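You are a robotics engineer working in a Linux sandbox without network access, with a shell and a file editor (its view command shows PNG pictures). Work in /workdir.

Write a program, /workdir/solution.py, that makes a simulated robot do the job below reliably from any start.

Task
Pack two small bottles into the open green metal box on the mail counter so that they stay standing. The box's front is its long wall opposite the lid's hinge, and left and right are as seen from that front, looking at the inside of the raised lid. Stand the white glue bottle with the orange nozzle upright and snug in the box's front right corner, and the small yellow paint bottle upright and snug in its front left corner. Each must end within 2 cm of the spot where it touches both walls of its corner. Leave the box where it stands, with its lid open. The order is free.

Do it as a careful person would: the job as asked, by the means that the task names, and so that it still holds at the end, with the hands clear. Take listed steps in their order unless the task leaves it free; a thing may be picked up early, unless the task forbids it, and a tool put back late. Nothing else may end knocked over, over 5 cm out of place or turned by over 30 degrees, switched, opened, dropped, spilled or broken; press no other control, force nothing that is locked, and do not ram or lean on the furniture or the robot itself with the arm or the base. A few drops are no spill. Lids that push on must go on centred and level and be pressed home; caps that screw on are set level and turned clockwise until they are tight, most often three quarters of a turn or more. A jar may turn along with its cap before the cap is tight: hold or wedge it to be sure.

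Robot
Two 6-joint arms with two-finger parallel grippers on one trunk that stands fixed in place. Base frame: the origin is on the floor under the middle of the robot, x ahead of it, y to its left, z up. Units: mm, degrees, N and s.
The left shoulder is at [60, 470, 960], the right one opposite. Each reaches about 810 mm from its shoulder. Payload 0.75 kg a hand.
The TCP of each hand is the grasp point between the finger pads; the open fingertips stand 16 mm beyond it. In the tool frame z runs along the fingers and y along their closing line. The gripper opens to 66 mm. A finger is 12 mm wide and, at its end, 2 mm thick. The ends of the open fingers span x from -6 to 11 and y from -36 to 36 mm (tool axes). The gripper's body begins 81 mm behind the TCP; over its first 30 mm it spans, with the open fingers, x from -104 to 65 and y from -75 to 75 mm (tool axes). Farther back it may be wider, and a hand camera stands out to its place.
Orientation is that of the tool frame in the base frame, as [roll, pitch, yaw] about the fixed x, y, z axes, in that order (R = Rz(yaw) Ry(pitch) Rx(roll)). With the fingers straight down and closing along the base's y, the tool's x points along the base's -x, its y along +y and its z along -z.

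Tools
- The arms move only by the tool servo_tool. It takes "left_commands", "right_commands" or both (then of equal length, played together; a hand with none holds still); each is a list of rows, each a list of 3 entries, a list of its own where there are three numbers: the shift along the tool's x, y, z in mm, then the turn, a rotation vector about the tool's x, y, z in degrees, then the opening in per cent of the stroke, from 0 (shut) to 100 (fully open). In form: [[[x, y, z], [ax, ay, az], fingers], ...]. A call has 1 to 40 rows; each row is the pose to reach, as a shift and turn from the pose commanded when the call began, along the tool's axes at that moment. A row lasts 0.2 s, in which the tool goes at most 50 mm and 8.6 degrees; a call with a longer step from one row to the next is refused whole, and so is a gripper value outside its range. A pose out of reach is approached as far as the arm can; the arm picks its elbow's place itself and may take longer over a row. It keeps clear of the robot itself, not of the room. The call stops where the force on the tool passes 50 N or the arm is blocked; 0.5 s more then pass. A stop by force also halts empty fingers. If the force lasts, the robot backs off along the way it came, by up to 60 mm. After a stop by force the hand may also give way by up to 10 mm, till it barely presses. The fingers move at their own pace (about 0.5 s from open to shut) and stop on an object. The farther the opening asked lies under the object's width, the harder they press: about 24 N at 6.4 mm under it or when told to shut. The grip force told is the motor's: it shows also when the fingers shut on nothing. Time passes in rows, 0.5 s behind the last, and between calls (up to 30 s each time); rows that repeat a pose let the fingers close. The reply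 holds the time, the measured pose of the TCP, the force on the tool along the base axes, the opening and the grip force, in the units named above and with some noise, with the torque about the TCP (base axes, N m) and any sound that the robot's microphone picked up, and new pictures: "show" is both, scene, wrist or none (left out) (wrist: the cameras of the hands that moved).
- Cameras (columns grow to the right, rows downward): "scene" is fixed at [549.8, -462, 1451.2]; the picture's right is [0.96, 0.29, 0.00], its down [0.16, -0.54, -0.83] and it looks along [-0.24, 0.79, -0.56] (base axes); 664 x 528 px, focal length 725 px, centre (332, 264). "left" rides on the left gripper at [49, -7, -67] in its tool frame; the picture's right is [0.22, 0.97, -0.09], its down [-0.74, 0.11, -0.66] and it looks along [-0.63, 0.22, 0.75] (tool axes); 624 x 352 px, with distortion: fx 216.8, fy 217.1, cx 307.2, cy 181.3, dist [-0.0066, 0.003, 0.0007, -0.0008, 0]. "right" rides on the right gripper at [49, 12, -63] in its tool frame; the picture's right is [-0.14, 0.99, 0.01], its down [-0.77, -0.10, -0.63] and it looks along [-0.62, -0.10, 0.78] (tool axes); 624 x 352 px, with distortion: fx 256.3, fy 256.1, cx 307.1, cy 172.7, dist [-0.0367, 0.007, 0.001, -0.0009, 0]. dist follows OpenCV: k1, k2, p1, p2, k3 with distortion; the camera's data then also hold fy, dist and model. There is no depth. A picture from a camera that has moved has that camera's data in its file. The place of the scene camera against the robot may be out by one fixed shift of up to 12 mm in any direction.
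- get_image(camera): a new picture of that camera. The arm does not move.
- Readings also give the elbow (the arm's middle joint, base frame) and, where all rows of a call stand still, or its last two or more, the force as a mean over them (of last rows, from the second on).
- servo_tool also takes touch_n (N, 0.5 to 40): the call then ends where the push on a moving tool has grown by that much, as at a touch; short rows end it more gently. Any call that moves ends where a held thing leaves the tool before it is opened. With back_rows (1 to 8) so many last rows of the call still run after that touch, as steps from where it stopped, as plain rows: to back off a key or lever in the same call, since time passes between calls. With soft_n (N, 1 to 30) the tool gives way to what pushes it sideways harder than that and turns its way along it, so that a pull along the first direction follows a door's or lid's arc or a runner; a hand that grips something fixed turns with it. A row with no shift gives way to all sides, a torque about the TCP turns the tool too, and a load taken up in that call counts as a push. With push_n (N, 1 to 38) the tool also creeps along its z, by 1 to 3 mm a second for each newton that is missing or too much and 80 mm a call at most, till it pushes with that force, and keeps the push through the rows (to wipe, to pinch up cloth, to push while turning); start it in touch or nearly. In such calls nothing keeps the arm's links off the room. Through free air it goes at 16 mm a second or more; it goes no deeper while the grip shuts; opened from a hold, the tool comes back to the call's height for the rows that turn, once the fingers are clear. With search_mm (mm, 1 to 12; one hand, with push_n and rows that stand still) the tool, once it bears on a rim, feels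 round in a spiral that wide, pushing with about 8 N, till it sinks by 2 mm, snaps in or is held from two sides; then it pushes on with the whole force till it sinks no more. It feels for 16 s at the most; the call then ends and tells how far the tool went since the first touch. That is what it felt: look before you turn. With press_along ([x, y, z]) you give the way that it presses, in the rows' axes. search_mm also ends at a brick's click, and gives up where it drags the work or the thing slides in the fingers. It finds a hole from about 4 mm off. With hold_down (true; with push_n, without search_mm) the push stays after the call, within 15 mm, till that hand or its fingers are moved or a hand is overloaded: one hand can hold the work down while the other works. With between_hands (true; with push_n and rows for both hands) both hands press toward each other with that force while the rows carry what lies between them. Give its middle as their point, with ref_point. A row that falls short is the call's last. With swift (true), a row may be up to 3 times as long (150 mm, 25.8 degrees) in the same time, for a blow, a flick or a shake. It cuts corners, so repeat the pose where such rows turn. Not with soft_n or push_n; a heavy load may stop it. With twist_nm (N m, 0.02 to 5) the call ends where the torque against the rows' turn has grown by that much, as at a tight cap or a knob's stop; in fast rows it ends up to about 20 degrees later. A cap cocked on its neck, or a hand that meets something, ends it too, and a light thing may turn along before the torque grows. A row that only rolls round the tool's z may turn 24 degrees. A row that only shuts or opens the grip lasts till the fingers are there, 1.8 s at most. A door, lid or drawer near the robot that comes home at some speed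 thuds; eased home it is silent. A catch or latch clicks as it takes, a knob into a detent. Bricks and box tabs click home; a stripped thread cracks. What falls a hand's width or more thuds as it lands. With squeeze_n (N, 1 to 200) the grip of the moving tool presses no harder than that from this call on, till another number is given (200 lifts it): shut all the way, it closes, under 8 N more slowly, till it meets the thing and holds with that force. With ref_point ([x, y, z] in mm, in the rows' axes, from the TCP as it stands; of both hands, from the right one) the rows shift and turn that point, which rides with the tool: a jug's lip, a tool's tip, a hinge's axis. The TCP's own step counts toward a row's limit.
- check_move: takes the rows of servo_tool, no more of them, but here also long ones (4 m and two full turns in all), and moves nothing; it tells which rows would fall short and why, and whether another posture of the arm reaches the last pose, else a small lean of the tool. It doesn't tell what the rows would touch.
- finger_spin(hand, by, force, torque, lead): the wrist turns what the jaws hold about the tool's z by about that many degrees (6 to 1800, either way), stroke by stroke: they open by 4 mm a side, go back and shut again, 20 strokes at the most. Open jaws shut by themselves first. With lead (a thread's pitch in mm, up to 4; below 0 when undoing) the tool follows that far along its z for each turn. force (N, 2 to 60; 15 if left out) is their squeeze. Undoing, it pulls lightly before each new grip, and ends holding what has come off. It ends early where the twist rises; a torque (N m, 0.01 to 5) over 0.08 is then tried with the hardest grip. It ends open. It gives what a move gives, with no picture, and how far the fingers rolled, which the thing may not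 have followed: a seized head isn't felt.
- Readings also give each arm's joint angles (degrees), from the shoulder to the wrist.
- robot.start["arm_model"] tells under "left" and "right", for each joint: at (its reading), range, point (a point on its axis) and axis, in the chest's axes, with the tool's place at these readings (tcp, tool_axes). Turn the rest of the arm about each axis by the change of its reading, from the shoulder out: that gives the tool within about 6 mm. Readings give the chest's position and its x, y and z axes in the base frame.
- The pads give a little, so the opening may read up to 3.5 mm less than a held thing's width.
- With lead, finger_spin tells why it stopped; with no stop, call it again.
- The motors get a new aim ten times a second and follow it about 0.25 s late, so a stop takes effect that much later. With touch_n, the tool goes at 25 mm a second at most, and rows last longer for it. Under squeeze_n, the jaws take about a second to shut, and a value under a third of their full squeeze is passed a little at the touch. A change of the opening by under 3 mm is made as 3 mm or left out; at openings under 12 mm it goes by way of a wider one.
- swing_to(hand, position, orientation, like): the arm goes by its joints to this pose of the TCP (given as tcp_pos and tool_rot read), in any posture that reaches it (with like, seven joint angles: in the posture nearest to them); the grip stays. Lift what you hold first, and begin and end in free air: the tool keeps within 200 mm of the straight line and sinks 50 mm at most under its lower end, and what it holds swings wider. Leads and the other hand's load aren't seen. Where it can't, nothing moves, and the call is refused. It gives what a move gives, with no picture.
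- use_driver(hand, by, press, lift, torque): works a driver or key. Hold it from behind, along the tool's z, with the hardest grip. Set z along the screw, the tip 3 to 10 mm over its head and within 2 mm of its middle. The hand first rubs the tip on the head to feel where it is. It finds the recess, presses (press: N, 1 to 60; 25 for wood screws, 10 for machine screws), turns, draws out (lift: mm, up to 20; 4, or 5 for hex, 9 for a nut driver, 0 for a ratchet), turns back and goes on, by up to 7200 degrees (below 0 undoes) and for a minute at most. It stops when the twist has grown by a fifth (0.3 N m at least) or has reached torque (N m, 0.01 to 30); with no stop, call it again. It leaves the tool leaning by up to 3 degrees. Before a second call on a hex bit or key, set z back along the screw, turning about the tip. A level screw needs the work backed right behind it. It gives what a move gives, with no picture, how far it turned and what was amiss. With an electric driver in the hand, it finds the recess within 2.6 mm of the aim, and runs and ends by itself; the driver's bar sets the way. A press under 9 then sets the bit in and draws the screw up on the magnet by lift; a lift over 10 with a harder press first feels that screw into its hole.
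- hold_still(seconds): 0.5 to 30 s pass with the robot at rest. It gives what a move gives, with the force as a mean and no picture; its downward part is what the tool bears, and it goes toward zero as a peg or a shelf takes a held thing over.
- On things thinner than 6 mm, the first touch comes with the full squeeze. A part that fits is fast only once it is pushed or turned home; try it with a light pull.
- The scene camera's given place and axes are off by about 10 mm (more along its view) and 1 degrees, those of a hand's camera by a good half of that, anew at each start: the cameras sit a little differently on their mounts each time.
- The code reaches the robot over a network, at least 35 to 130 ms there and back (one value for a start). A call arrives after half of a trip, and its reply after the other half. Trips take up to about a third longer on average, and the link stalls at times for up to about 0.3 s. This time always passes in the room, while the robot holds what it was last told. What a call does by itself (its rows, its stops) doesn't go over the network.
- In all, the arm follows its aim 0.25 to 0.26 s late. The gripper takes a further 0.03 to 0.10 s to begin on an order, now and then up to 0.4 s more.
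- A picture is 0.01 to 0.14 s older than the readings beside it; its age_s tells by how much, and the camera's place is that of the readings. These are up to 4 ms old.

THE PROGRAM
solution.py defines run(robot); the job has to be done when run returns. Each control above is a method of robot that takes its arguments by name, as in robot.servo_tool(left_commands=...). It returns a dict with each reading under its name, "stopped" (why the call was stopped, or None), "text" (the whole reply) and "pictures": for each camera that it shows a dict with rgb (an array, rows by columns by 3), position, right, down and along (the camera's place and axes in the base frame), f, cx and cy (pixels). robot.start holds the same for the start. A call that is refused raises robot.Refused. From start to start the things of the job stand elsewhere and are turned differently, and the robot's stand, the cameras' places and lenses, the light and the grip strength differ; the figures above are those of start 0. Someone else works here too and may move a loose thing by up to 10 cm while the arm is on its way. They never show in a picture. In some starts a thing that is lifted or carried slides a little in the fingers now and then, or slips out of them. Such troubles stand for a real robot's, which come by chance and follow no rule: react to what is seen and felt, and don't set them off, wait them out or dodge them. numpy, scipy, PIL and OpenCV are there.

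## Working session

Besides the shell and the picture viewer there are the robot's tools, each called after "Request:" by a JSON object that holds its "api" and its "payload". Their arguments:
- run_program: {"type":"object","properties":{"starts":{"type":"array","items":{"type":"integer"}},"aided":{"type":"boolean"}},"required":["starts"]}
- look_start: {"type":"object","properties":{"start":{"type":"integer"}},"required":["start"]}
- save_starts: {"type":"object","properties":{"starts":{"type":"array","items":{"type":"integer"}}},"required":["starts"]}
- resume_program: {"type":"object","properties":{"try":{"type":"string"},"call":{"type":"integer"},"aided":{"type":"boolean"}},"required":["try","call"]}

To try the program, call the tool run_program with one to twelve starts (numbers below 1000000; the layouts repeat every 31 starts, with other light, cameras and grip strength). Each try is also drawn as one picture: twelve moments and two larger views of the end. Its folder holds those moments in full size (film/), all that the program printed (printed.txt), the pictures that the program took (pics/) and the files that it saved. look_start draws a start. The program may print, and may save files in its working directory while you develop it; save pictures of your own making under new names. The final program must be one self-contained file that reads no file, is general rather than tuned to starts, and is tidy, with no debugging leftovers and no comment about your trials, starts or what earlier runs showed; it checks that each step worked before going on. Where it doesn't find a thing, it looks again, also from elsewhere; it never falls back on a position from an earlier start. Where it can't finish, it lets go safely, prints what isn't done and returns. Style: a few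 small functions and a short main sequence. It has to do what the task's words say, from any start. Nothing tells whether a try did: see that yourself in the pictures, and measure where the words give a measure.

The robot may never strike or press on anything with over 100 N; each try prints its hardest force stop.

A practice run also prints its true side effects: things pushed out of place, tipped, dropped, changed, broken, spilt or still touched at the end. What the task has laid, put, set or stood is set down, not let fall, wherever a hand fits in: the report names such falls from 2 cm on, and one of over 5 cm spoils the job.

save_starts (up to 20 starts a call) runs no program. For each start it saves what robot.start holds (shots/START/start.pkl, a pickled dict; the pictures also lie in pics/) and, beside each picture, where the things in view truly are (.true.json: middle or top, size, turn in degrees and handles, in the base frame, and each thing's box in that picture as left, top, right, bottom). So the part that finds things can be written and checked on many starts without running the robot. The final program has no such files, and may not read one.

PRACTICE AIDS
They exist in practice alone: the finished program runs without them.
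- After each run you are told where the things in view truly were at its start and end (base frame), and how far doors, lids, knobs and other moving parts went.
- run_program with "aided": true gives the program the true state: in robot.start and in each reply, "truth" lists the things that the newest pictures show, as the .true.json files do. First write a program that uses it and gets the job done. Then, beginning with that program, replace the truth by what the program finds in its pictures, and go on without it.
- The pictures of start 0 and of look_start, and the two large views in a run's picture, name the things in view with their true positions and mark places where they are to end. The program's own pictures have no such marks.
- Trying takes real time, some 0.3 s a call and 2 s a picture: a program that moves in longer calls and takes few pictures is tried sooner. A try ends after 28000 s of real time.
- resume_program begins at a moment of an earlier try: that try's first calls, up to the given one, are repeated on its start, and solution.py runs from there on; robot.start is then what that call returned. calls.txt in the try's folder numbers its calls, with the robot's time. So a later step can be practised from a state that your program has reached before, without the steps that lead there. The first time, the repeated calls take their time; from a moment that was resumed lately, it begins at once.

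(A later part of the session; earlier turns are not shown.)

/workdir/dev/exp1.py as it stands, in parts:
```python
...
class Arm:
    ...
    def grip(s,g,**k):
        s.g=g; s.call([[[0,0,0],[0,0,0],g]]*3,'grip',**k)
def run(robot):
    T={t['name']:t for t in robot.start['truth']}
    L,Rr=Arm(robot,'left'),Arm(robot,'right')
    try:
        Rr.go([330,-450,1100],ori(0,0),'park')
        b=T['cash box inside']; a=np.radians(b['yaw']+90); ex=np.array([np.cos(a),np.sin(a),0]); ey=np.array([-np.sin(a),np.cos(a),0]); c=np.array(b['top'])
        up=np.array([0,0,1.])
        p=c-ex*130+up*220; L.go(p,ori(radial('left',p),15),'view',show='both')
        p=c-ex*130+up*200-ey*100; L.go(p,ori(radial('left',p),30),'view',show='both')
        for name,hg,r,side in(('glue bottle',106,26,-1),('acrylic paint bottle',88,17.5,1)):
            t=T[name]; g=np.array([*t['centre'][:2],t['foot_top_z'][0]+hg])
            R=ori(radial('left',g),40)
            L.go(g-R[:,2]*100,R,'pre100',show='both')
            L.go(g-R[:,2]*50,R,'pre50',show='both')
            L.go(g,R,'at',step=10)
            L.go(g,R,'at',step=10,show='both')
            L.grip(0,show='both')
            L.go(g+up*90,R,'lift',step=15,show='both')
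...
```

View /workdir/dev/v.png

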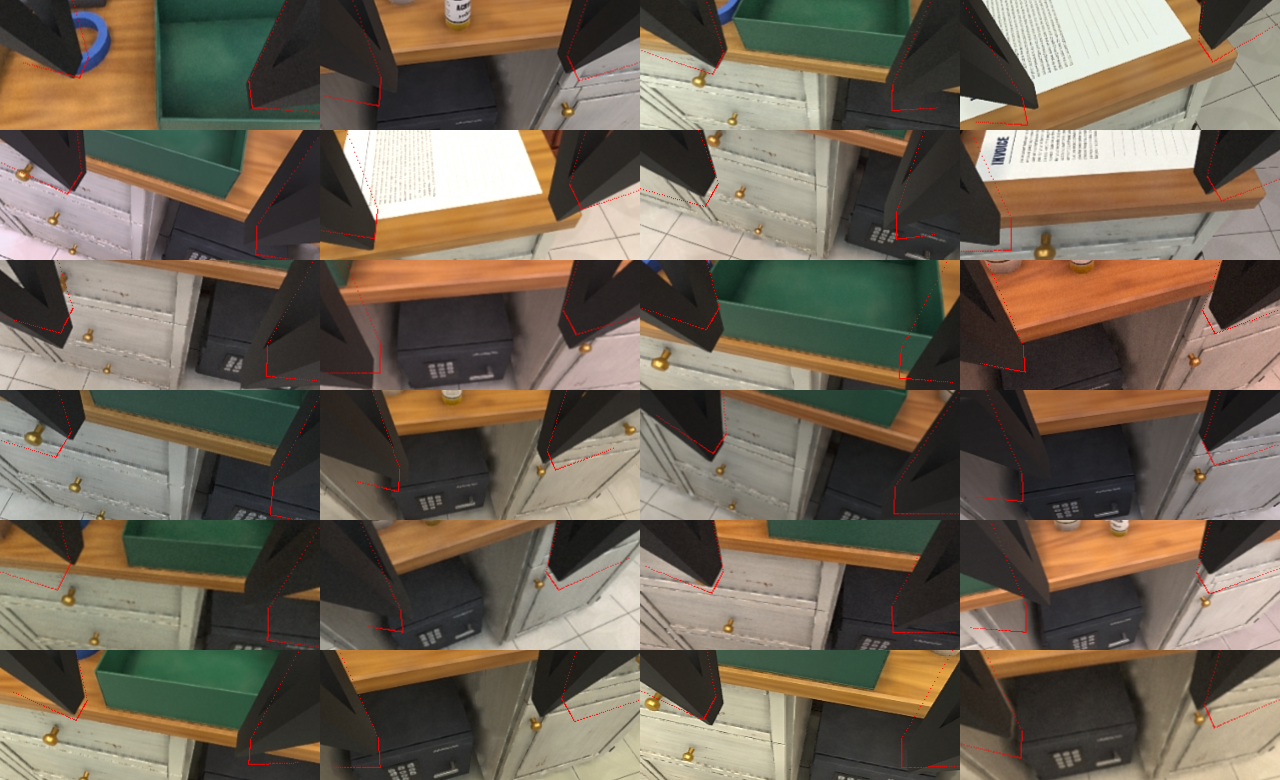

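```bash
cd /workdir; mkdir -p parts; cat > parts/a_geom.py <<'E'
"""Stand the paint and the glue bottle in the front corners of the open cash box.

Lengths are in mm, angles in degrees, and poses are 4 x 4 matrices in the base frame.
The box's frame lies under its middle, with x toward the hinge and y to the left.
A bottle's frame lies in the middle of its base, with z along its axis.
"""
from dataclasses import dataclass, replace
from itertools import product

import cv2
import numpy as np
from numpy.linalg import inv, norm
from scipy.ndimage import map_coordinates
from scipy.optimize import least_squares
from scipy.spatial.transform import Rotation

X, Y, Z = np.eye(3)

# The box: half of its depth and width, its height, wall, floor, and the lid's lean.
HALF_DEPTH, HALF_WIDTH, RIM, WALL, FLOOR, LID_LEAN = 85.0, 120.0, 70.0, 2.5, 2.5, 15.0
WALL_GAP = 5.0


@dataclass
class Bottle:
    name: str
    side: int       # +1 goes to the left corner, -1 to the right one
    profile: list   # (height, radius, colour from there up)
    grips: list     # heights at which it can be pinched, the best first
    pose: np.ndarray = None

    def radius(self, height=30.0):
        return np.interp(height, *zip(*[row[:2] for row in self.profile]))

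    @property
    def height(self):
        return self.profile[-1][0]


def the_bottles():
    paint = Bottle("paint bottle", +1, grips=[89.0, 56.0], profile=[
        (0, 17.5, "yellow"), (12, 17.5, "white"), (56, 17.5, "yellow"), (69, 17.5, "yellow"),
        (80, 12.5, "white"), (98, 12.5, None)])
    glue = Bottle("glue bottle", -1, grips=[102.0, 66.0], profile=[
        (0, 26.0, "white"), (81, 26.0, "white"), (93, 12.5, "orange"), (108.5, 12.5, "orange"),
        (113.5, 6.3, "orange"), (140, 3.3, None)])
    return [paint, glue]


# ---------------------------------------------------------------- geometry

def shift(offset):
    offset = np.asarray(offset, float)
    pose = np.tile(np.eye(4), offset.shape[:-1] + (1, 1))
    pose[..., :3, 3] = offset
    return pose


def turn(axis, angle=1.0):
    vectors = np.multiply.outer(angle, axis)
    pose = shift(0 * vectors)
    rotations = Rotation.from_rotvec(vectors.reshape(-1, 3), degrees=True)
    pose[..., :3, :3] = rotations.as_matrix().reshape(vectors.shape + (3,))
    return pose


def place(pose):
    return pose[..., :3, 3]


def rotation_vector(pose):
    return Rotation.from_matrix(pose[..., :3, :3]).as_rotvec(degrees=True)


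def apply(pose, points):
    return points @ np.swapaxes(pose[..., :3, :3], -1, -2) + place(pose)[..., None, :]


def unit(vectors):
    return vectors / (norm(vectors, axis=-1, keepdims=True) + 1e-9)


def grid(*axes):
    return np.array(list(product(*axes)), float)


def lean(pose):
    return np.degrees(np.arccos(np.clip(pose[..., 2, 2], -1, 1)))


LID = shift([HALF_DEPTH + 1, 0, RIM + 1]) @ turn(Y, LID_LEAN)


def distance_to_box(box, points):
    """How far points lie from the box's walls and lid."""
    x, y, z = np.moveaxis(apply(inv(box), points), -1, 0)
    across = abs(np.maximum(abs(x) - HALF_DEPTH, abs(y) - HALF_WIDTH) + WALL / 2)
    walls = np.hypot(across, np.maximum(z - RIM + WALL / 2, 0)) - WALL / 2
    beyond = abs(apply(inv(box @ LID), points) - [5, 0, HALF_DEPTH]) - [5, HALF_WIDTH, HALF_DEPTH]
    return np.minimum(walls, norm(np.maximum(beyond, 0), axis=-1))


def distance_to_bottle(bottle, points):
    x, y, z = np.moveaxis(apply(inv(bottle.pose), points), -1, 0)
    along = np.clip(z, 0, bottle.height)
    return np.hypot(np.maximum(np.hypot(x, y) - bottle.radius(along), 0), z - along)


def corner_spot(box, bottle, gap):
    """The bottle's pose when it stands in its corner, that far from both walls."""
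    inset = WALL + bottle.radius() + gap
    return box @ shift([inset - HALF_DEPTH, bottle.side * (HALF_WIDTH - inset), FLOOR])


E
cat > parts/c_arm.py <<'E'
# ---------------------------------------------------------------- arms

SHOULDER = {"left": np.array([60.0, 470, 960]), "right": np.array([60.0, -470, 960])}
UPPER_ARM, FOREARM, HAND_LENGTH, LONGEST_SPAN = 305.9, 300.0, 199.7, 599.0
STROKE = 66.0
PLAY = np.array([0.08, 1.0, 0.45, 0.0, 0.1, 0.0])  # how far friction lets each joint trail


def wrist_from_shoulder(hand, tool):
    return place(tool) - HAND_LENGTH * tool[..., :3, 2] - SHOULDER[hand]


def joints_for(hand, tool):
    wrist = wrist_from_shoulder(hand, tool)
    span = np.clip(norm(wrist, axis=-1), 100, LONGEST_SPAN)
    pan = np.degrees(np.arctan2(wrist[..., 1], wrist[..., 0]))
    rise = np.degrees(np.arcsin(unit(wrist)[..., 2])
                      + np.arccos((UPPER_ARM**2 + span**2 - FOREARM**2) / (2 * UPPER_ARM * span)))
    bend = np.degrees(np.arccos((span**2 - UPPER_ARM**2 - FOREARM**2) / (2 * UPPER_ARM * FOREARM)))
    rest = turn(Y, rise - bend) @ turn(Z, -pan) @ tool @ turn(Y, -90)
    twist, pitch, roll = np.degrees([np.arctan2(rest[..., 1, 0], -rest[..., 2, 0]),
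                                     np.arccos(np.clip(rest[..., 0, 0], -1, 1)),
                                     np.arctan2(rest[..., 0, 1], rest[..., 0, 2])])
    return np.stack([pan, -rise, bend, twist, pitch, roll], axis=-1)


def tool_for(hand, joints):
    pose = shift(SHOULDER[hand])
    links = zip((Z, Y, Y, X, Y, X), (0, UPPER_ARM, FOREARM, 0, HAND_LENGTH, 0), joints.T)
    for axis, length, angle in links:
        pose = pose @ turn(axis, angle) @ shift(length * X)
    return pose @ turn(Y, 90)


def pointing(heading, tilt):
    """The tool's turn with the fingers tilted from straight down toward that heading."""
    return turn(Z, heading) @ turn(Y, 180 - np.asarray(tilt))


def heading_to(hand, point):
    x, y, _ = point - SHOULDER[hand]
    return np.degrees(np.arctan2(y, x))


def line(hand, start, end, pace):
    """Tool poses along a straight line, easing in and out, at most pace apart."""
    first, last = joints_for(hand, start), joints_for(hand, end)
    count = int(1.6 * max(norm(place(end) - place(start)) / pace, norm(last - first) / 6)) + 2
    share = (1 - np.cos(np.linspace(0, np.pi, count + 1)[1:, None])) / 2
    path = tool_for(hand, first + share * (last - first))
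    path[:, :3, 3] = place(start) + share * (place(end) - place(start))
    return path


class Mishap(Exception):
    """A step did not work out."""


class Arm:
    def __init__(self, robot, hand):
        self.robot, self.hand, self.reply = robot, hand, robot.start
        self.opening = STROKE
        self.lag = np.zeros(6)      # commanded less measured joint angles
        self.skew = np.eye(4)       # where the tool truly is, against its reading
        self.mount = None           # where the camera truly sits on the tool

    def read(self, name):
        return self.reply[f"{self.hand}_{name}"]

    def reading(self):
        roll, pitch, yaw = self.read("tool_rot")
        return shift(self.read("tcp_pos")) @ turn(Z, yaw) @ turn(Y, pitch) @ turn(X, roll)

    def pose(self):
        return self.reading() @ self.skew

    def joints(self):
        return joints_for(self.hand, self.reading())

    def command(self, aims):
        """Play rows of joint angles, and keep track of how far the joints trail them."""
        steps = inv(tool_for(self.hand, self.joints() + self.lag)) @ tool_for(self.hand, aims)
        rows = [[place(step).tolist(), rotation_vector(step).tolist(), 100 * self.opening / STROKE]
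                for step in steps]
        self.reply = self.robot.servo_tool(**{f"{self.hand}_commands": rows})
        self.lag = np.clip(aims[-1] - self.joints(), -PLAY, PLAY)
        if self.reply["stopped"]:
            self.lag = np.zeros(6)
            raise Mishap(self.reply["stopped"])

    def follow(self, path):
        """Go through tool poses, leading each joint by its play."""
        for first in range(0, len(path), 40):
            aims, before, lead = [], self.joints(), self.lag
            for wanted in joints_for(self.hand, path[first:first + 40] @ inv(self.skew)):
                lead = np.clip(lead + 15 * (wanted - before), -PLAY, PLAY)
                aims.append(wanted + lead)
                before = wanted
            self.command(np.array(aims))

    def move(self, goal, pace=12.0, within=1.5):
        for _ in range(4):
            self.follow(line(self.hand, self.pose(), goal, pace))
            if norm(place(self.pose()) - place(goal)) < within:
                break

    def set_fingers(self, opening):
        """Take the strain off the joints, then open or shut."""
        self.command(np.tile(self.joints(), (1, 1)))
        self.opening = min(opening, STROKE)
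        self.command(np.tile(self.joints() + self.lag, (4, 1)))


E
cat > parts/d_plan.py <<'E'
# ---------------------------------------------------------------- planning

PAD = np.array([5.0, 0.0, 8.0])     # the middle of the finger pads in the tool's frame
TILTS = np.arange(30.0, 71.0, 5.0)
SPINS = np.arange(-180.0, 180.0, 7.5)
STAND_OFF = 80.0


def hand_spheres(opening):
    """Spheres (x, y, z, radius) that cover the hand, in the tool's frame."""
    finger = [(1, 4, 14, 2), (8, 4, 14, 2), (13, 6, 0, 4), (0, 6, 0, 4), (19, 9, -18, 7),
              (0, 9, -18, 7), (24, 12, -40, 10), (-2, 12, -40, 10), (12, 18, -62, 18)]
    spheres = [(x, side * (opening / 2 + y), z, r) for x, y, z, r in finger for side in (-1, 1)]
    spheres += [(x, y, -98, 18) for x in (-15, 15) for y in (-58, -30, 0, 30, 58)]
    spheres += [(54, y, z, 15) for y in (-15, 15) for z in (-72, -96)]
    spheres += [(-78, 0, -108, 32), (0, 0, -140, 45), (0, 0, -195, 45)]
    return np.array(spheres, float)


def bottle_spheres(bottle, in_tool):
    """Spheres that cover a held bottle, in the tool's frame."""
    radius = bottle.radius()
    spheres = [(0, 0, z, bottle.radius(z)) for z in np.linspace(radius, bottle.height - 12, 6)]
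    spheres += [(*(radius - 6) * np.array([np.cos(a), np.sin(a)]), 6, 7) for a in np.arange(10) * np.pi / 5]
    spheres = np.array(spheres)
    return np.c_[apply(in_tool, spheres[:, :3]), spheres[:, 3]]


def clearance(box, bottles, tools, spheres):
    """The least room between the spheres and the counter, box and bottles, for each tool pose."""
    points = apply(tools, spheres[:, :3])
    room = np.minimum(points[..., 2] - place(box)[2], distance_to_box(box, points))
    for bottle in bottles:
        if bottle.pose is not None:
            room = np.minimum(room, distance_to_bottle(bottle, points))
    return (room - spheres[:, 3]).min(axis=-1)


def strain(hand, tools):
    """How awkward tool poses are for an arm; infinite where they are out of its reach."""
    span = norm(wrist_from_shoulder(hand, tools), axis=-1)
    twist, pitch, roll = np.moveaxis(abs(joints_for(hand, tools)[..., 3:]), -1, 0)
    cost = (np.maximum(span - 550, 0) / 25)**2 + (twist / 40)**2 + (roll / 120)**2 \
        + (np.maximum(22 - pitch, 0) / 10)**2
    reached = (span < LONGEST_SPAN - 3) & (twist < 100) & (pitch > 7) & (pitch < 118) & (roll < 160)
    return np.where(reached, cost, np.inf)


def grasps(pose, height, tilt):
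    """Tool poses all round a bottle that pinch it at that height, tilted so against its axis."""
    return pose @ shift(height * Z) @ pointing(SPINS, tilt) @ shift(-PAD)


def opening_for(bottle, height):
    return min(2 * bottle.radius(height) + 24, STROKE)


def grasp_costs(box, bottle, others, hand, pose, height, tilt):
    tools = grasps(pose, height, tilt)
    cost = np.full(tools.shape[:-2], np.inf)
    near = norm(wrist_from_shoulder(hand, tools), axis=-1) < LONGEST_SPAN
    cost[near] = strain(hand, tools[near])
    reached = np.isfinite(cost)
    way_in = tools[reached][:, None] @ shift(np.outer([0, -10, -22, -40, -60, -STAND_OFF], Z))
    room = clearance(box, others, way_in, hand_spheres(opening_for(bottle, height))).min(axis=-1)
    cost[reached] += np.where(room > 0, (np.maximum(12 - room, 0) / 5)**2, np.inf)
    return cost


def resting_poses(box, bottle, others, is_bare):
    """Free places in the box and beside it where a bottle can wait for a new grip."""
    inside = box @ shift(grid([-35, 0], [-70, -35, 0, 40], [FLOOR]))
    beside = box @ shift(grid([-35, 0, 35], -HALF_WIDTH - np.arange(55, 300, 35), [0]))
    poses = np.array([*inside, *filter(is_bare, beside)])
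    for other in others:
        poses = poses[distance_to_bottle(other, place(poses) + 20 * Z) > bottle.radius() + 25]
    return poses


def plan_transfer(box, bottle, others, is_bare):
    """The first leg of the easiest way to the corner: hand, grip height, tilt, and where to put it."""
    poses = np.array([bottle.pose, corner_spot(box, bottle, WALL_GAP),
                      *resting_poses(box, bottle, others, is_bare)])
    holds = list(product(SHOULDER, bottle.grips, TILTS))
    cost = np.array([grasp_costs(box, bottle, others, hand, poses[:, None], height, tilt).min(axis=-1)
                     + ((tilt - 38) / 20)**2 + 2 * bottle.grips.index(height)
                     for hand, height, tilt in holds])
    way = norm(place(poses)[:, None] - place(poses), axis=-1)
    legs = cost[:, :, None] + cost[:, None, :] + way / 200 + 6
    onward = legs.min(axis=0)[:, 1]
    onward[:2] = np.inf, 0
    total = legs[:, 0] + onward
    if not np.isfinite(total.min()):
        raise Mishap(f"no grip on the {bottle.name} is in reach")
    hold, goal = np.unravel_index(total.argmin(), total.shape)
    return *holds[hold], poses[goal], goal == 1


def best_grasp(box, bottle, others, hand, pose, height, tilt):
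    cost = grasp_costs(box, bottle, others, hand, pose, height, tilt)
    if not np.isfinite(cost.min()):
        raise Mishap(f"there is no room for the hand at the {bottle.name}")
    return grasps(pose, height, tilt)[cost.argmin()]


def route(box, bottles, hand, start, end, spheres, margin, pace):
    """The lowest way up, across and down from start to end that keeps the margin."""
    def raised(pose, height):
        return tool_for(hand, joints_for(hand, shift(max(height - place(pose)[2], 0) * Z) @ pose))

    lowest = max(place(start)[2], place(end)[2])
    for height in lowest + np.arange(0, 300, 10):
        stops = [start, raised(start, height), raised(end, height), end]
        if clearance(box, bottles, line(hand, stops[1], stops[2], 6), spheres).min() > margin:
            return np.concatenate([line(hand, a, b, pace) for a, b in zip(stops, stops[1:])
                                   if not np.allclose(a, b, atol=0.01)] + [end[None]])
    raise Mishap("there is no clear way for the hand")


def viewpoint(box, bottles, hand, target, side):
    """A clear tool pose whose camera looks at the target, from that many degrees to one side."""
    swing, tilt, distance = grid(side * np.array([1, 0.6, 0.3]), np.arange(0, 50, 5), [260, 300, 340, 400]).T
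    heading = heading_to(hand, target) + swing
    tools = shift(target) @ pointing(heading, tilt + 20) @ shift(np.outer(-distance, Z)) @ turn(Y, 20)
    cost = strain(hand, tools) + (tilt / 25)**2 + abs(swing - side) / 5 + distance / 50
    cost[clearance(box, bottles, tools, hand_spheres(STROKE)) < 50] = np.inf
    if not np.isfinite(cost.min()):
        raise Mishap("there is no place to look from")
    return tools[cost.argmin()]


E
cat > dev/aided_main.py <<'E'
import pickle
LOG=[]
class Spy:
    def __init__(s,r): s.r=r; s.start=r.start; s.T={}; s.note(r.start)
    def note(s,x):
        for t in x.get('truth',[]): s.T[t['name']]=t
    def __getattr__(s,n):
        def f(**k):
            x=getattr(s.r,n)(**k); s.note(x); return x
        return f
def run(robot):
    robot=Spy(robot)
    arms={h:Arm(robot,h) for h in SHOULDER}; B=the_bottles(); TN={'paint bottle':'acrylic paint bottle','glue bottle':'glue bottle'}
    def box():
        t=robot.T['cash box inside']; return shift(np.array(t['top'])-FLOOR*Z)@turn(Z,t['yaw']+90)
    def upd():
        for b in B:
            t=robot.T[TN[b.name]]; p=shift(np.array(t['centre'])-b.height/2*Z)
            b.pose=p
    def snap(arm,tag,b=None,scene=False):
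        x=robot.get_image(camera=arm.hand); pics=dict(x['pictures'])
        if not LOG: print({k:v for k,v in x.items() if k not in('pictures','truth')})
        if scene: pics.update(robot.get_image(camera='scene')['pictures'])
        LOG.append(dict(tag=tag,hand=arm.hand,bottle=b and b.name,tool=arm.reading(),gap=arm.read('finger_gap'),pics=pics,truth=dict(robot.T),clock=arm.reply['clock']))
    def rel(arm,b):
        t=robot.T[TN[b.name]]; return np.round(apply(inv(arm.reading()),np.array([t['centre']]))[0]).astype(int).tolist(),t['tilt'],arm.read('finger_gap')
    def travel(arm,goal,bs,sph,margin=25,pace=25):
        arm.follow(route(box(),bs,arm.hand,arm.pose(),goal,sph,margin,pace))
    def park(arm):
        p=np.array([250,np.sign(SHOULDER[arm.hand][1])*540,1120.])
        if norm(place(arm.pose())-p)>30: travel(arm,shift(p)@pointing(heading_to(arm.hand,p),5),B,hand_spheres(66))
    out=open('out.txt','w')
    try:
        upd(); park(arms['right']); seen=set()
        for b in B:
            others=[o for o in B if o is not b]
            for att in range(5):
                upd(); err=norm((place(b.pose)-place(corner_spot(box(),b,0)))[:2]); tilt=robot.T[TN[b.name]]['tilt']
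                print(b.name,'err',round(err),'tilt',tilt,file=out)
                if tilt>20 or err<15: break
                hand,h,tilt,goal,last=plan_transfer(box(),b,others,lambda p:True); arm=arms[hand]
                print(' plan',hand,h,tilt,place(goal).round(),last,file=out)
                try:
                    for o in arms.values():
                        if o is not arm: park(o)
                    if hand not in seen:
                        seen.add(hand); sg=1 if hand=='left' else -1
                        for side in (25*sg,0,-25*sg):
                            travel(arm,viewpoint(box(),B,hand,place(box())+50*Z,side),B,hand_spheres(66)); snap(arm,'survey',scene=side==0)
                    upd(); p0=place(b.pose).copy()
                    g=best_grasp(box(),b,others,hand,b.pose,h,tilt); G=inv(b.pose)@g
                    arm.opening=opening_for(b,h)
                    travel(arm,g@shift(-STAND_OFF*Z),B,hand_spheres(66),15)
                    for back in (35,0,None):
                        snap(arm,'pre',b,back==35); upd()
                        if norm(place(b.pose)-p0)>5: raise Mishap(f'moved {place(b.pose)-p0} before {back}')
                        if back is not None:
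                            t0=arm.reply['clock']; arm.move(b.pose@G@shift(-back*Z),within=3 if back else 1.5); print('  to',back,(place(arm.pose())-place(b.pose@G@shift(-back*Z))).round(1),round(arm.reply['clock']-t0,1),file=out)
                    arm.set_fingers(0); snap(arm,'grip',b); print('  grip',rel(arm,b),file=out)
                    e=best_grasp(box(),b,others,hand,goal,h,tilt)
                    off=place(corner_spot(box(),b,20))-place(goal) if last else 0*Z
                    sph=np.r_[hand_spheres(30),bottle_spheres(b,inv(G))]
                    path=route(box(),others,hand,arm.pose(),shift(off+20*Z)@e,sph,15,18)
                    k=np.nonzero(place(path)[:,2]>place(path)[:,2].max()-1)[0][-1]
                    arm.follow(path[:k+1]); snap(arm,'over',b,True); print('  over',rel(arm,b),'lift',round(place(path)[k,2]-place(g)[2]),(place(arm.pose())-place(path[k])).round(),file=out)
                    arm.move(shift(off+15*Z)@e,within=4); snap(arm,'in',b); print('  in',rel(arm,b),file=out)
                    arm.move(shift(8*Z)@e,pace=6)
                    for dz in (-5,-9,-13):
                        arm.follow(line(hand,arm.pose(),shift(dz*Z)@e,4)); d=place(arm.pose())-place(shift(dz*Z)@e); print('  down',dz,d.round(1),arm.read('contact_force'),file=out)
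                        if d[2]>2.5: break
                    snap(arm,'down',b); print('  down',rel(arm,b),file=out)
                    arm.set_fingers(opening_for(b,h)); snap(arm,'open',b); print('  open',rel(arm,b),file=out)
                    arm.move(arm.pose()@shift(-STAND_OFF*Z),within=8); snap(arm,'post',b,True)
                except Mishap as m:
                    print('  MISHAP',m,arm.reply['clock'],place(arm.pose()).round(),file=out); robot.hold_still(seconds=2); snap(arm,'mishap',b,True); print('  ',robot.T[TN[b.name]],file=out)
                    arm.set_fingers(66); arm.move(shift(60*Z)@arm.pose()@shift(-40*Z),within=10)
        for a in arms.values(): park(a)
        snap(arms['left'],'end',None,True)
    finally:
        out.close(); pickle.dump(LOG,open('log.pkl','wb'))
E
cat parts/a_geom.py parts/c_arm.py parts/d_plan.py dev/aided_main.py > solution.py
cat > dev/z.py <<'E'
import sys,json,glob,time; sys.path.insert(0,'.')
from solution import *
for s in range(31):
    T={}
    for f in glob.glob(f'shots/{s}/pics/*.true.json'):
        for t in json.load(open(f))['things']: T[t['name']]=t
    if not T: continue
    t=T['cash box inside']; box=shift(np.array(t['top'])-FLOOR*Z)@turn(Z,t['yaw']+90)
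    B=the_bottles()
    for b,n in zip(B,('acrylic paint bottle','glue bottle')): b.pose=shift(np.array(T[n]['centre'])-b.height/2*Z)
    o=[];t0=time.time()
    for h in SHOULDER:
        for side in(-25,0,25): viewpoint(box,B,h,place(box)+50*Z,side)
    for b in B:
        for i in range(4):
            hand,h,tilt,goal,last=plan_transfer(box,b,[x for x in B if x is not b],lambda p:True)
            o.append(f'{b.name[0]}:{hand[0]} {h:.0f} {tilt:.0f} '+('' if last else str(place(inv(box)@goal)[:2].round()))); b.pose=goal
            if last: break
    print(s,' | '.join(o),round(time.time()-t0,1))
E
python3 dev/z.py
```

```text
0 p:l 89 40  | g:l 102 40  0.6
1 p:l 89 60  | g:l 102 45  0.6
2 p:l 89 55  | g:l 102 45  0.6
3 p:r 89 40 [ -35. -175.] | p:l 89 45  | g:r 102 50  0.6
4 p:r 89 45 [-35. -70.] | p:l 89 40  | g:r 102 45  0.7
5 p:l 89 55  | g:l 102 45  0.6
6 p:l 89 45  | g:l 102 45  0.4
7 p:r 89 45 [ -35. -175.] | p:l 89 45  | g:r 102 55  0.6
8 p:l 89 55  | g:l 102 45  0.5
9 p:r 89 45 [-35. -35.] | p:l 89 40  | g:r 102 40  0.8
10 p:r 89 45 [ -35. -210.] | p:l 89 40  | g:r 102 60  0.8
12 p:r 89 40 [-35. -70.] | p:l 89 35  | g:r 102 40  0.8
13 p:r 89 40 [ -35. -280.] | p:l 89 55  | g:l 102 50  0.8
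14 p:l 89 55  | g:l 102 40  0.6
16 p:r 89 40 [ -35. -175.] | p:l 89 45  | g:r 102 50  0.6
17 p:l 89 45  | g:l 102 45  0.4
18 p:l 89 45  | g:l 102 45  0.5
19 p:l 89 60  | g:l 102 45  0.6
20 p:r 89 40 [ -35. -175.] | p:l 89 40  | g:r 102 50  0.7
21 p:r 89 55 [-35. -70.] | p:l 89 40  | g:r 102 55  0.6
22 p:l 89 55  | g:l 102 50  0.5
23 p:r 89 45 [ -35. -210.] | p:l 89 40  | g:l 102 55  0.6
24 p:l 89 60  | g:l 102 45  0.5
25 p:r 89 55 [-35. -70.] | p:l 89 45  | g:r 102 55  0.4
27 p:l 89 60  | g:l 102 45  0.5
28 p:r 89 50 [-35. -70.] | p:l 89 45  | g:r 102 50  0.7
29 p:r 89 45 [ -35. -175.] | p:l 89 40  | g:r 102 55  0.7
30 p:r 89 40 [ -35. -175.] | p:l 89 45  | g:r 102 50  0.8
```

Request:
{"api": "run_program", "payload": {"starts": [1,4,10,13,17,21,25,34], "aided": true}}

```text
start 1: the program crashed; ended at 64 s after 43 calls; force stops 0; side effects: none; picture: runs/005_start1/film.png
truly, at the start (base frame, mm): glue bottle middle [573.0, 30.0, 935.0], turned 18.0 degrees; cash box inside top [547.0, 221.0, 867.0], turned -91.0 degrees; acrylic paint bottle middle [528.0, -107.0, 914.0], turned 20.0 degrees; invoice middle [590.0, -650.0, 865.0], its own corners [[479.0, -788.0, 865.0], [695.0, -792.0, 865.0], [700.0, -513.0, 865.0], [484.0, -509.0, 865.0]], 100% lying open; label maker clear key middle [537.0, -469.0, 892.0], slid to -0.0 (shut 0.0, open 3.0); label maker M key middle [541.0, -447.0, 892.0], slid to -0.0 (shut 0.0, open 3.0); cash box middle [547.0, 221.0, 900.0], turned -91.0 degrees; label maker N key middle [541.0, -430.0, 892.0], slid to -0.0 (shut 0.0, open 3.0); label maker J key middle [561.0, -442.0, 892.0], slid to -0.0 (shut 0.0, open 3.0); label maker B key middle [541.0, -412.0, 892.0], slid to -0.0 (shut 0.0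, open 3.0); label maker H key middle [561.0, -424.0, 892.0], slid to -0.0 (shut 0.0, open 3.0); label maker V key middle [542.0, -395.0, 892.0], slid to -0.0 (shut 0.0, open 3.0); label maker G key middle [561.0, -407.0, 892.0], slid to -0.0 (shut 0.0, open 3.0); cash box lid middle [661.0, 219.0, 1018.0], turned to 105.0 degrees (shut 0.0, open 105.0); label maker C key middle [542.0, -377.0, 892.0], slid to -0.0 (shut 0.0, open 3.0); label maker F key middle [562.0, -389.0, 892.0], slid to -0.0 (shut 0.0, open 3.0)
truly, at the end (base frame, mm): glue bottle middle [573.0, 30.0, 935.0], turned 18.0 degrees; cash box inside top [547.0, 221.0, 867.0], turned -91.0 degrees; acrylic paint bottle middle [490.0, 319.0, 917.0], turned -56.0 degrees; tape roll middle [553.0, 432.0, 877.0], turned -108.0 degrees; cash box middle [547.0, 221.0, 900.0], turned -91.0 degrees; cash box lid middle [661.0, 219.0, 1018.0], turned to 105.0 degrees (shut 0.0, open 105.0); postage print key middle [710.0, 593.0, 901.0], slid to -0.0 (shut 0.0, open 3.0); outgoing parcel middle [564.0, 670.0, 910.0], turned -87.0 degrees; pouch laminator middle [816.0, 226.0, 902.0], turned -91.0 degrees; laminator switch middle [809.0, 134.0, 946.0], slid to 0.0 (shut 0.0, open 16.0); label roll lid middle [880.0, 485.0, 978.0], turned to -0.0 degrees (shut 0.0, open 100.0); mail counter second top drawer middle [728.0, 480.0, 704.0], slid to 0.0 (shut 0.0, open 406.0); label maker N key middle [541.0, -430.0, 892.0], slid to -0.0 (shut 0.0, open 3.0); label maker B key middle [541.0, -412.0, 892.0], slid to -0.0 (shut 0.0, open 3.0); label maker V key middle [542.0, -395.0, 892.0], slid to -0.0 (shut 0.0, open 3.0); postage meter middle [828.0, 606.0, 920.0], turned -91.0 degrees
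truly, parts that move: label maker clear key slides from 0 (shut) to 3 (open) mm: -0 at the start, -0 to -0 on the way, -0 at the end; label maker M key slides from 0 (shut) to 3 (open) mm: -0 at the start, -0 to -0 on the way, -0 at the end; label maker N key slides from 0 (shut) to 3 (open) mm: -0 at the start, -0 to -0 on the way, -0 at the end; label maker J key slides from 0 (shut) to 3 (open) mm: -0 at the start, -0 to -0 on the way, -0 at the end; label maker B key slides from 0 (shut) to 3 (open) mm: -0 at the start, -0 to -0 on the way, -0 at the end; label maker H key slides from 0 (shut) to 3 (open) mm: -0 at the start, -0 to -0 on the way, -0 at the end; label maker V key slides from 0 (shut) to 3 (open) mm: -0 at the start, -0 to -0 on the way, -0 at the end; label maker G key slides from 0 (shut) to 3 (open) mm: -0 at the start, -0 to -0 on the way, -0 at the end
{'stopped': None, 'text': 'taken', 'taken': ''}
Traceback (most recent call last):
  File "solution.py", line 411, in run
    travel(arm,g@shift(-STAND_OFF*Z),B,hand_spheres(66),15)
    ~~~~~~^^^^^^^^^^^^^^^^^^^^^^^^^^^^^^^^^^^^^^^^^^^^^^^^^
  File "solution.py", line 386, in travel
    arm.follow(route(box(),bs,arm.hand,arm.pose(),goal,sph,margin,pace))
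    ~~~~~~~~~~^^^^^^^^^^^^^^^^^^^^^^^^^^^^^^^^^^^^^^^^^^^^^^^^^^^^^^^^^^
  File "solution.py", line 213, in follow
    self.command(np.array(aims))
    ~~~~~~~~~~~~^^^^^^^^^^^^^^^^
  File "solution.py", line 199, in command
    self.reply = self.robot.servo_tool(**{f"{self.hand}_commands": rows})
                 ~~~~~~~~~~~~~~~~~~~~~^^^^^^^^^^^^^^^^^^^^^^^^^^^^^^^^^^^
  File "solution.py", line 367, in f
    x=getattr(s.r,n)(**k); s.note(x); return x
Refused: row 1 steps farther than a row can; nothing moved

start 4: the program ran to its end; ended at 296 s after 177 calls; force stops 0; side effects: cash box was pushed out of place; picture: runs/005_start4/film.png
truly, at the start (base frame, mm): glue bottle middle [611.0, -147.0, 937.0], turned -46.0 degrees; cash box inside top [586.0, 86.0, 869.0], turned -90.0 degrees; acrylic paint bottle middle [586.0, -249.0, 916.0], turned -164.0 degrees; cash box middle [586.0, 86.0, 902.0], turned -90.0 degrees; cash box lid middle [699.0, 86.0, 1020.0], turned to 105.0 degrees (shut 0.0, open 105.0); sticker pack middle [693.0, -254.0, 868.0], turned -87.0 degrees; label maker switch middle [578.0, -483.0, 899.0], slid to 0.0 (shut 0.0, open 16.0); label maker Z key middle [595.0, -475.0, 894.0], slid to -0.0 (shut 0.0, open 3.0)
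truly, at the end (base frame, mm): 
truly, parts that move: cash box lid turns from 0 (shut) to 105 (open) degrees: 105 at the start, 105 to 105 on the way, 105 at the end; label maker switch slides from 0 (shut) to 16 (open) mm: 0 at the start, 0 to 0 on the way, 0 at the end; label maker Z key slides from 0 (shut) to 3 (open) mm: -0 at the start, -0 to -0 on the way, -0 at the end; label maker X key slides from 0 (shut) to 3 (open) mm: -0 at the start, -0 to -0 on the way, -0 at the end; label maker C key slides from 0 (shut) to 3 (open) mm: -0 at the start, -0 to -0 on the way, -0 at the end; label maker V key slides from 0 (shut) to 3 (open) mm: -0 at the start, -0 to -0 on the way, -0 at the end; label maker B key slides from 0 (shut) to 3 (open) mm: -0 at the start, -0 to -0 on the way, -0 at the end; label maker N key slides from 0 (shut) to 3 (open) mm: -0 at the start, -0 to -0 on the way, -0 at the end
{'stopped': None, 'text': 'taken', 'taken': ''}

start 10: the program ran to its end; ended at 243 s after 144 calls; force stops 0; side effects: cash box was pushed out of place; picture: runs/005_start10/film.png
truly, at the start (base frame, mm): glue bottle middle [624.0, -9.0, 925.0], turned -150.0 degrees; cash box inside top [561.0, 231.0, 858.0], turned -86.0 degrees; acrylic paint bottle middle [578.0, -83.0, 904.0], turned -168.0 degrees; cash box middle [561.0, 231.0, 890.0], turned -86.0 degrees; cash box lid middle [674.0, 239.0, 1009.0], turned to 105.0 degrees (shut 0.0, open 105.0); tape roll middle [589.0, 455.0, 867.0], turned -28.0 degrees; label maker switch middle [612.0, -324.0, 887.0], slid to 0.0 (shut 0.0, open 16.0)
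truly, at the end (base frame, mm): glue bottle middle [487.0, 199.0, 928.0], turned -124.0 degrees; cash box inside top [547.0, 282.0, 858.0], turned -96.0 degrees; acrylic paint bottle middle [500.0, 382.0, 907.0], turned -141.0 degrees; outgoing parcel middle [537.0, 680.0, 900.0], turned -82.0 degrees; tape roll middle [589.0, 455.0, 867.0], turned -28.0 degrees
truly, parts that move: cash box lid turns from 0 (shut) to 105 (open) degrees: 105 at the start, 105 to 105 on the way, 105 at the end; label maker switch slides from 0 (shut) to 16 (open) mm: 0 at the start, 0 to 0 on the way, 0 at the end; label maker Z key slides from 0 (shut) to 3 (open) mm: -0 at the start, -0 to -0 on the way, -0 at the end; label maker A key slides from 0 (shut) to 3 (open) mm: -0 at the start, -0 to -0 on the way, -0 at the end; label maker X key slides from 0 (shut) to 3 (open) mm: -0 at the start, -0 to -0 on the way, -0 at the end; sealer arm turns from 0 (shut) to 16 (open) degrees: -0 at the start, -0 to -0 on the way, -0 at the end; laminator switch slides from 0 (shut) to 16 (open) mm: 0 at the start, 0 to 0 on the way, 0 at the end; postage print key slides from 0 (shut) to 3 (open) mm: -0 at the start, -0 to -0 on the way, -0 at the end
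{'stopped': None, 'text': 'taken', 'taken': ''}

start 13: the program ran to its end; ended at 188 s after 111 calls; force stops 1, the hardest at 50 N; side effects: none; picture: runs/005_start13/film.png
truly, at the start (base frame, mm): glue bottle middle [572.0, -28.0, 933.0], turned -125.0 degrees; cash box inside top [569.0, 177.0, 866.0], turned -93.0 degrees; acrylic paint bottle middle [545.0, -147.0, 912.0], turned 63.0 degrees; cash box middle [569.0, 177.0, 898.0], turned -93.0 degrees; label maker switch middle [526.0, -360.0, 895.0], slid to 0.0 (shut 0.0, open 16.0); label maker Z key middle [544.0, -358.0, 891.0], slid to -0.0 (shut 0.0, open 3.0); label maker X key middle [542.0, -375.0, 891.0], slid to -0.0 (shut 0.0, open 3.0); label maker A key middle [565.0, -355.0, 891.0], slid to -0.0 (shut 0.0, open 3.0); cash box lid middle [683.0, 171.0, 1017.0], turned to 105.0 degrees (shut 0.0, open 105.0); label maker S key middle [562.0, -372.0, 891.0], slid to -0.0 (shut 0.0, open 3.0); label maker Q key middle [585.0, -351.0, 891.0], slid to -0.0 (shut 0.0, open 3.0); label maker D key middle [560.0, -389.0, 891.0], slid to -0.0 (shut 0.0, open 3.0); sticker pack middle [656.0, -171.0, 865.0], turned -108.0 degrees; label maker W key middle [583.0, -369.0, 891.0], slid to -0.0 (shut 0.0, open 3.0); label maker E key middle [581.0, -386.0, 891.0], slid to -0.0 (shut 0.0, open 3.0); note card pack middle [642.0, -289.0, 865.0], turned -103.0 degrees
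truly, at the end (base frame, mm): glue bottle middle [514.0, 94.0, 936.0], turned -119.0 degrees; cash box inside top [569.0, 177.0, 866.0], turned -93.0 degrees; acrylic paint bottle middle [513.0, 274.0, 915.0], turned -158.0 degrees; label maker V key middle [537.0, -410.0, 891.0], slid to -0.0 (shut 0.0, open 3.0); label maker C key middle [539.0, -393.0, 891.0], slid to -0.0 (shut 0.0, open 3.0); label maker switch middle [526.0, -360.0, 895.0], slid to 0.0 (shut 0.0, open 16.0); outgoing parcel middle [605.0, 626.0, 933.0], turned -89.0 degrees; label maker X key middle [542.0, -375.0, 891.0], slid to -0.0 (shut 0.0, open 3.0); label maker D key middle [560.0, -389.0, 891.0], slid to -0.0 (shut 0.0, open 3.0); label maker Z key middle [544.0, -358.0, 891.0], slid to -0.0 (shut 0.0, open 3.0); label maker S key middle [562.0, -372.0, 891.0], slid to -0.0 (shut 0.0, open 3.0); label maker middle [578.0, -430.0, 885.0], turned -98.0 degrees; label maker E key middle [581.0, -386.0, 891.0], slid to -0.0 (shut 0.0, open 3.0); label maker A key middle [565.0, -355.0, 891.0], slid to -0.0 (shut 0.0, open 3.0); invoice middle [575.0, -695.0, 864.0], its own corners [[459.0, -827.0, 864.0], [674.0, -840.0, 864.0], [691.0, -562.0, 863.0], [476.0, -549.0, 864.0]], 100% lying open; label maker W key middle [583.0, -369.0, 891.0], slid to -0.0 (shut 0.0, open 3.0)
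truly, parts that move: label maker switch slides from 0 (shut) to 16 (open) mm: 0 at the start, 0 to 0 on the way, 0 at the end; label maker Z key slides from 0 (shut) to 3 (open) mm: -0 at the start, -0 to -0 on the way, -0 at the end; label maker X key slides from 0 (shut) to 3 (open) mm: -0 at the start, -0 to -0 on the way, -0 at the end; label maker A key slides from 0 (shut) to 3 (open) mm: -0 at the start, -0 to -0 on the way, -0 at the end; cash box lid turns from 0 (shut) to 105 (open) degrees: 105 at the start, 105 to 105 on the way, 105 at the end; label maker S key slides from 0 (shut) to 3 (open) mm: -0 at the start, -0 to -0 on the way, -0 at the end; label maker Q key slides from 0 (shut) to 3 (open) mm: -0 at the start, -0 to -0 on the way, -0 at the end; label maker D key slides from 0 (shut) to 3 (open) mm: -0 at the start, -0 to -0 on the way, -0 at the end
{'stopped': None, 'text': 'taken', 'taken': ''}

start 17: the program ran to its end; ended at 114 s after 75 calls; force stops 0; side effects: none; picture: runs/005_start17/film.png
truly, at the start (base frame, mm): glue bottle middle [609.0, 32.0, 934.0], turned -107.0 degrees; cash box inside top [576.0, 285.0, 867.0], turned -85.0 degrees; acrylic paint bottle middle [564.0, -25.0, 913.0], turned -94.0 degrees; cash box middle [576.0, 285.0, 899.0], turned -85.0 degrees; cash box lid middle [689.0, 295.0, 1018.0], turned to 105.0 degrees (shut 0.0, open 105.0)
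truly, at the end (base frame, mm): glue bottle middle [529.0, 189.0, 937.0], turned -103.0 degrees; cash box inside top [576.0, 285.0, 867.0], turned -85.0 degrees; acrylic paint bottle middle [508.0, 365.0, 916.0], turned -60.0 degrees; outgoing parcel middle [547.0, 735.0, 954.0], turned 9.0 degrees; tape roll middle [580.0, 558.0, 876.0], turned -134.0 degrees
truly, parts that move: cash box lid turns from 0 (shut) to 105 (open) degrees: 105 at the start, 105 to 105 on the way, 105 at the end; postage print key slides from 0 (shut) to 3 (open) mm: -0 at the start, -0 to -0 on the way, -0 at the end; label maker switch slides from 0 (shut) to 16 (open) mm: 0 at the start, 0 to 0 on the way, 0 at the end; label maker Z key slides from 0 (shut) to 3 (open) mm: -0 at the start, -0 to -0 on the way, -0 at the end; label maker A key slides from 0 (shut) to 3 (open) mm: -0 at the start, -0 to -0 on the way, -0 at the end; label maker Q key slides from 0 (shut) to 3 (open) mm: -0 at the start, -0 to -0 on the way, -0 at the end; label maker X key slides from 0 (shut) to 3 (open) mm: -0 at the start, -0 to -0 on the way, -0 at the end; label maker S key slides from 0 (shut) to 3 (open) mm: -0 at the start, -0 to -0 on the way, -0 at the end
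{'stopped': None, 'text': 'taken', 'taken': ''}

start 21: the program ran to its end; ended at 251 s after 151 calls; force stops 0; side effects: cash box was pushed out of place; picture: runs/005_start21/film.png
truly, at the start (base frame, mm): glue bottle middle [612.0, -83.0, 921.0], turned -39.0 degrees; cash box inside top [621.0, 128.0, 854.0], turned -97.0 degrees; acrylic paint bottle middle [548.0, -177.0, 900.0], turned -179.0 degrees; cash box middle [621.0, 128.0, 886.0], turned -97.0 degrees; label maker switch middle [581.0, -437.0, 883.0], slid to 0.0 (shut 0.0, open 16.0); label maker Z key middle [598.0, -432.0, 878.0], slid to -0.0 (shut 0.0, open 3.0); sticker pack middle [692.0, -223.0, 853.0], turned -98.0 degrees; label maker A key middle [618.0, -424.0, 878.0], slid to -0.0 (shut 0.0, open 3.0); note card pack middle [661.0, -340.0, 853.0], turned -95.0 degrees; label maker X key middle [600.0, -449.0, 878.0], slid to -0.0 (shut 0.0, open 3.0); label maker Q key middle [637.0, -417.0, 878.0], slid to -0.0 (shut 0.0, open 3.0)
truly, at the end (base frame, mm): glue bottle middle [557.0, 122.0, 924.0], turned -17.0 degrees; cash box inside top [626.0, 194.0, 854.0], turned -103.0 degrees; acrylic paint bottle middle [592.0, 301.0, 903.0], turned 147.0 degrees; label maker switch middle [581.0, -437.0, 883.0], slid to 0.0 (shut 0.0, open 16.0); label maker X key middle [600.0, -449.0, 878.0], slid to -0.0 (shut 0.0, open 3.0); label maker Z key middle [598.0, -432.0, 878.0], slid to -0.0 (shut 0.0, open 3.0)
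truly, parts that move: label maker switch slides from 0 (shut) to 16 (open) mm: 0 at the start, 0 to 0 on the way, 0 at the end; label maker Z key slides from 0 (shut) to 3 (open) mm: -0 at the start, -0 to -0 on the way, -0 at the end; label maker A key slides from 0 (shut) to 3 (open) mm: -0 at the start, -0 to -0 on the way, -0 at the end; label maker X key slides from 0 (shut) to 3 (open) mm: -0 at the start, -0 to -0 on the way, -0 at the end; label maker Q key slides from 0 (shut) to 3 (open) mm: -0 at the start, -0 to -0 on the way, -0 at the end; label maker M key slides from 0 (shut) to 3 (open) mm: -0 at the start, -0 to -0 on the way, -0 at the end; cash box lid turns from 0 (shut) to 105 (open) degrees: 105 at the start, 105 to 105 on the way, 105 at the end; sealer arm turns from 0 (shut) to 16 (open) degrees: -0 at the start, -0 to -0 on the way, -0 at the end
{'stopped': None, 'text': 'taken', 'taken': ''}

start 25: the program ran to its end; ended at 265 s after 154 calls; force stops 0; side effects: cash box was pushed out of place; picture: runs/005_start25/film.png
truly, at the start (base frame, mm): glue bottle middle [681.0, -115.0, 929.0], turned -112.0 degrees; cash box inside top [625.0, 105.0, 861.0], turned -83.0 degrees; acrylic paint bottle middle [666.0, -222.0, 908.0], turned 51.0 degrees; cash box middle [625.0, 105.0, 894.0], turned -83.0 degrees
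truly, at the end (base frame, mm): glue bottle middle [516.0, 173.0, 932.0], turned -103.0 degrees; cash box inside top [587.0, 237.0, 861.0], turned -105.0 degrees; acrylic paint bottle middle [566.0, 346.0, 911.0], turned 64.0 degrees; outgoing parcel middle [581.0, 553.0, 904.0], turned -79.0 degrees
truly, parts that move: cash box lid turns from 0 (shut) to 105 (open) degrees: 105 at the start, 105 to 105 on the way, 105 at the end; laminator switch slides from 0 (shut) to 16 (open) mm: 0 at the start, 0 to 0 on the way, 0 at the end; sealer arm turns from 0 (shut) to 16 (open) degrees: -0 at the start, -0 to -0 on the way, -0 at the end; postage print key slides from 0 (shut) to 3 (open) mm: -0 at the start, -0 to -0 on the way, -0 at the end; postage zero key slides from 0 (shut) to 3 (open) mm: -0 at the start, -0 to -0 on the way, -0 at the end; label roll lid turns from 0 (shut) to 100 (open) degrees: -0 at the start, -0 to -0 on the way, -0 at the end; label maker Q key slides from 0 (shut) to 3 (open) mm: -0 at the start, -0 to -0 on the way, -0 at the end; label maker A key slides from 0 (shut) to 3 (open) mm: -0 at the start, -0 to -0 on the way, -0 at the end
{'stopped': None, 'text': 'taken', 'taken': ''}

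start 34: the program ran to its end; ended at 203 s after 114 calls; force stops 0; side effects: glue bottle tipped; glue bottle was let fall 4 cm into its place; picture: runs/005_start34/film.png
truly, at the start (base frame, mm): glue bottle middle [579.0, -96.0, 931.0], turned -90.0 degrees; cash box inside top [602.0, 134.0, 864.0], turned -97.0 degrees; acrylic paint bottle middle [533.0, -177.0, 910.0], turned 171.0 degrees; label maker print key middle [502.0, -542.0, 888.0], slid to -0.0 (shut 0.0, open 3.0); invoice middle [557.0, -737.0, 861.0], its own corners [[433.0, -862.0, 862.0], [648.0, -888.0, 861.0], [681.0, -611.0, 861.0], [466.0, -585.0, 861.0]], 100% lying open; label maker clear key middle [508.0, -524.0, 888.0], slid to -0.0 (shut 0.0, open 3.0); label maker L key middle [528.0, -538.0, 888.0], slid to -0.0 (shut 0.0, open 3.0); label maker P key middle [543.0, -555.0, 888.0], slid to -0.0 (shut 0.0, open 3.0); label maker K key middle [533.0, -521.0, 888.0], slid to -0.0 (shut 0.0, open 3.0); label maker O key middle [549.0, -538.0, 888.0], slid to -0.0 (shut 0.0, open 3.0); label maker M key middle [518.0, -504.0, 888.0], slid to -0.0 (shut 0.0, open 3.0); label maker I key middle [554.0, -521.0, 888.0], slid to -0.0 (shut 0.0, open 3.0); label maker J key middle [539.0, -504.0, 888.0], slid to -0.0 (shut 0.0, open 3.0); label maker N key middle [523.0, -487.0, 888.0], slid to -0.0 (shut 0.0, open 3.0); label maker U key middle [560.0, -505.0, 888.0], slid to -0.0 (shut 0.0, open 3.0); label maker H key middle [544.0, -488.0, 888.0], slid to -0.0 (shut 0.0, open 3.0)
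truly, at the end (base frame, mm): glue bottle middle [595.0, -19.0, 920.0], turned -79.0 degrees; cash box inside top [602.0, 137.0, 864.0], turned -97.0 degrees; acrylic paint bottle middle [559.0, 239.0, 913.0], turned -156.0 degrees; label maker print key middle [502.0, -542.0, 888.0], slid to -0.0 (shut 0.0, open 3.0); label maker clear key middle [508.0, -524.0, 888.0], slid to -0.0 (shut 0.0, open 3.0); label maker M key middle [518.0, -504.0, 888.0], slid to -0.0 (shut 0.0, open 3.0); label maker L key middle [528.0, -538.0, 888.0], slid to -0.0 (shut 0.0, open 3.0); label maker N key middle [523.0, -487.0, 888.0], slid to -0.0 (shut 0.0, open 3.0); label maker K key middle [533.0, -521.0, 888.0], slid to -0.0 (shut 0.0, open 3.0); label maker B key middle [529.0, -470.0, 888.0], slid to -0.0 (shut 0.0, open 3.0); label maker J key middle [539.0, -504.0, 888.0], slid to -0.0 (shut 0.0, open 3.0); label maker P key middle [543.0, -555.0, 888.0], slid to -0.0 (shut 0.0, open 3.0); label maker V key middle [534.0, -454.0, 888.0], slid to -0.0 (shut 0.0, open 3.0); label maker O key middle [549.0, -538.0, 888.0], slid to -0.0 (shut 0.0, open 3.0); label maker H key middle [544.0, -488.0, 888.0], slid to -0.0 (shut 0.0, open 3.0); label maker I key middle [554.0, -521.0, 888.0], slid to -0.0 (shut 0.0, open 3.0)
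truly, parts that move: label maker print key slides from 0 (shut) to 3 (open) mm: -0 at the start, -0 to -0 on the way, -0 at the end; label maker clear key slides from 0 (shut) to 3 (open) mm: -0 at the start, -0 to -0 on the way, -0 at the end; label maker L key slides from 0 (shut) to 3 (open) mm: -0 at the start, -0 to -0 on the way, -0 at the end; label maker P key slides from 0 (shut) to 3 (open) mm: -0 at the start, -0 to -0 on the way, -0 at the end; label maker K key slides from 0 (shut) to 3 (open) mm: -0 at the start, -0 to -0 on the way, -0 at the end; label maker O key slides from 0 (shut) to 3 (open) mm: -0 at the start, -0 to -0 on the way, -0 at the end; label maker M key slides from 0 (shut) to 3 (open) mm: -0 at the start, -0 to -0 on the way, -0 at the end; label maker I key slides from 0 (shut) to 3 (open) mm: -0 at the start, -0 to -0 on the way, -0 at the end
{'stopped': None, 'text': 'taken', 'taken': ''}
```

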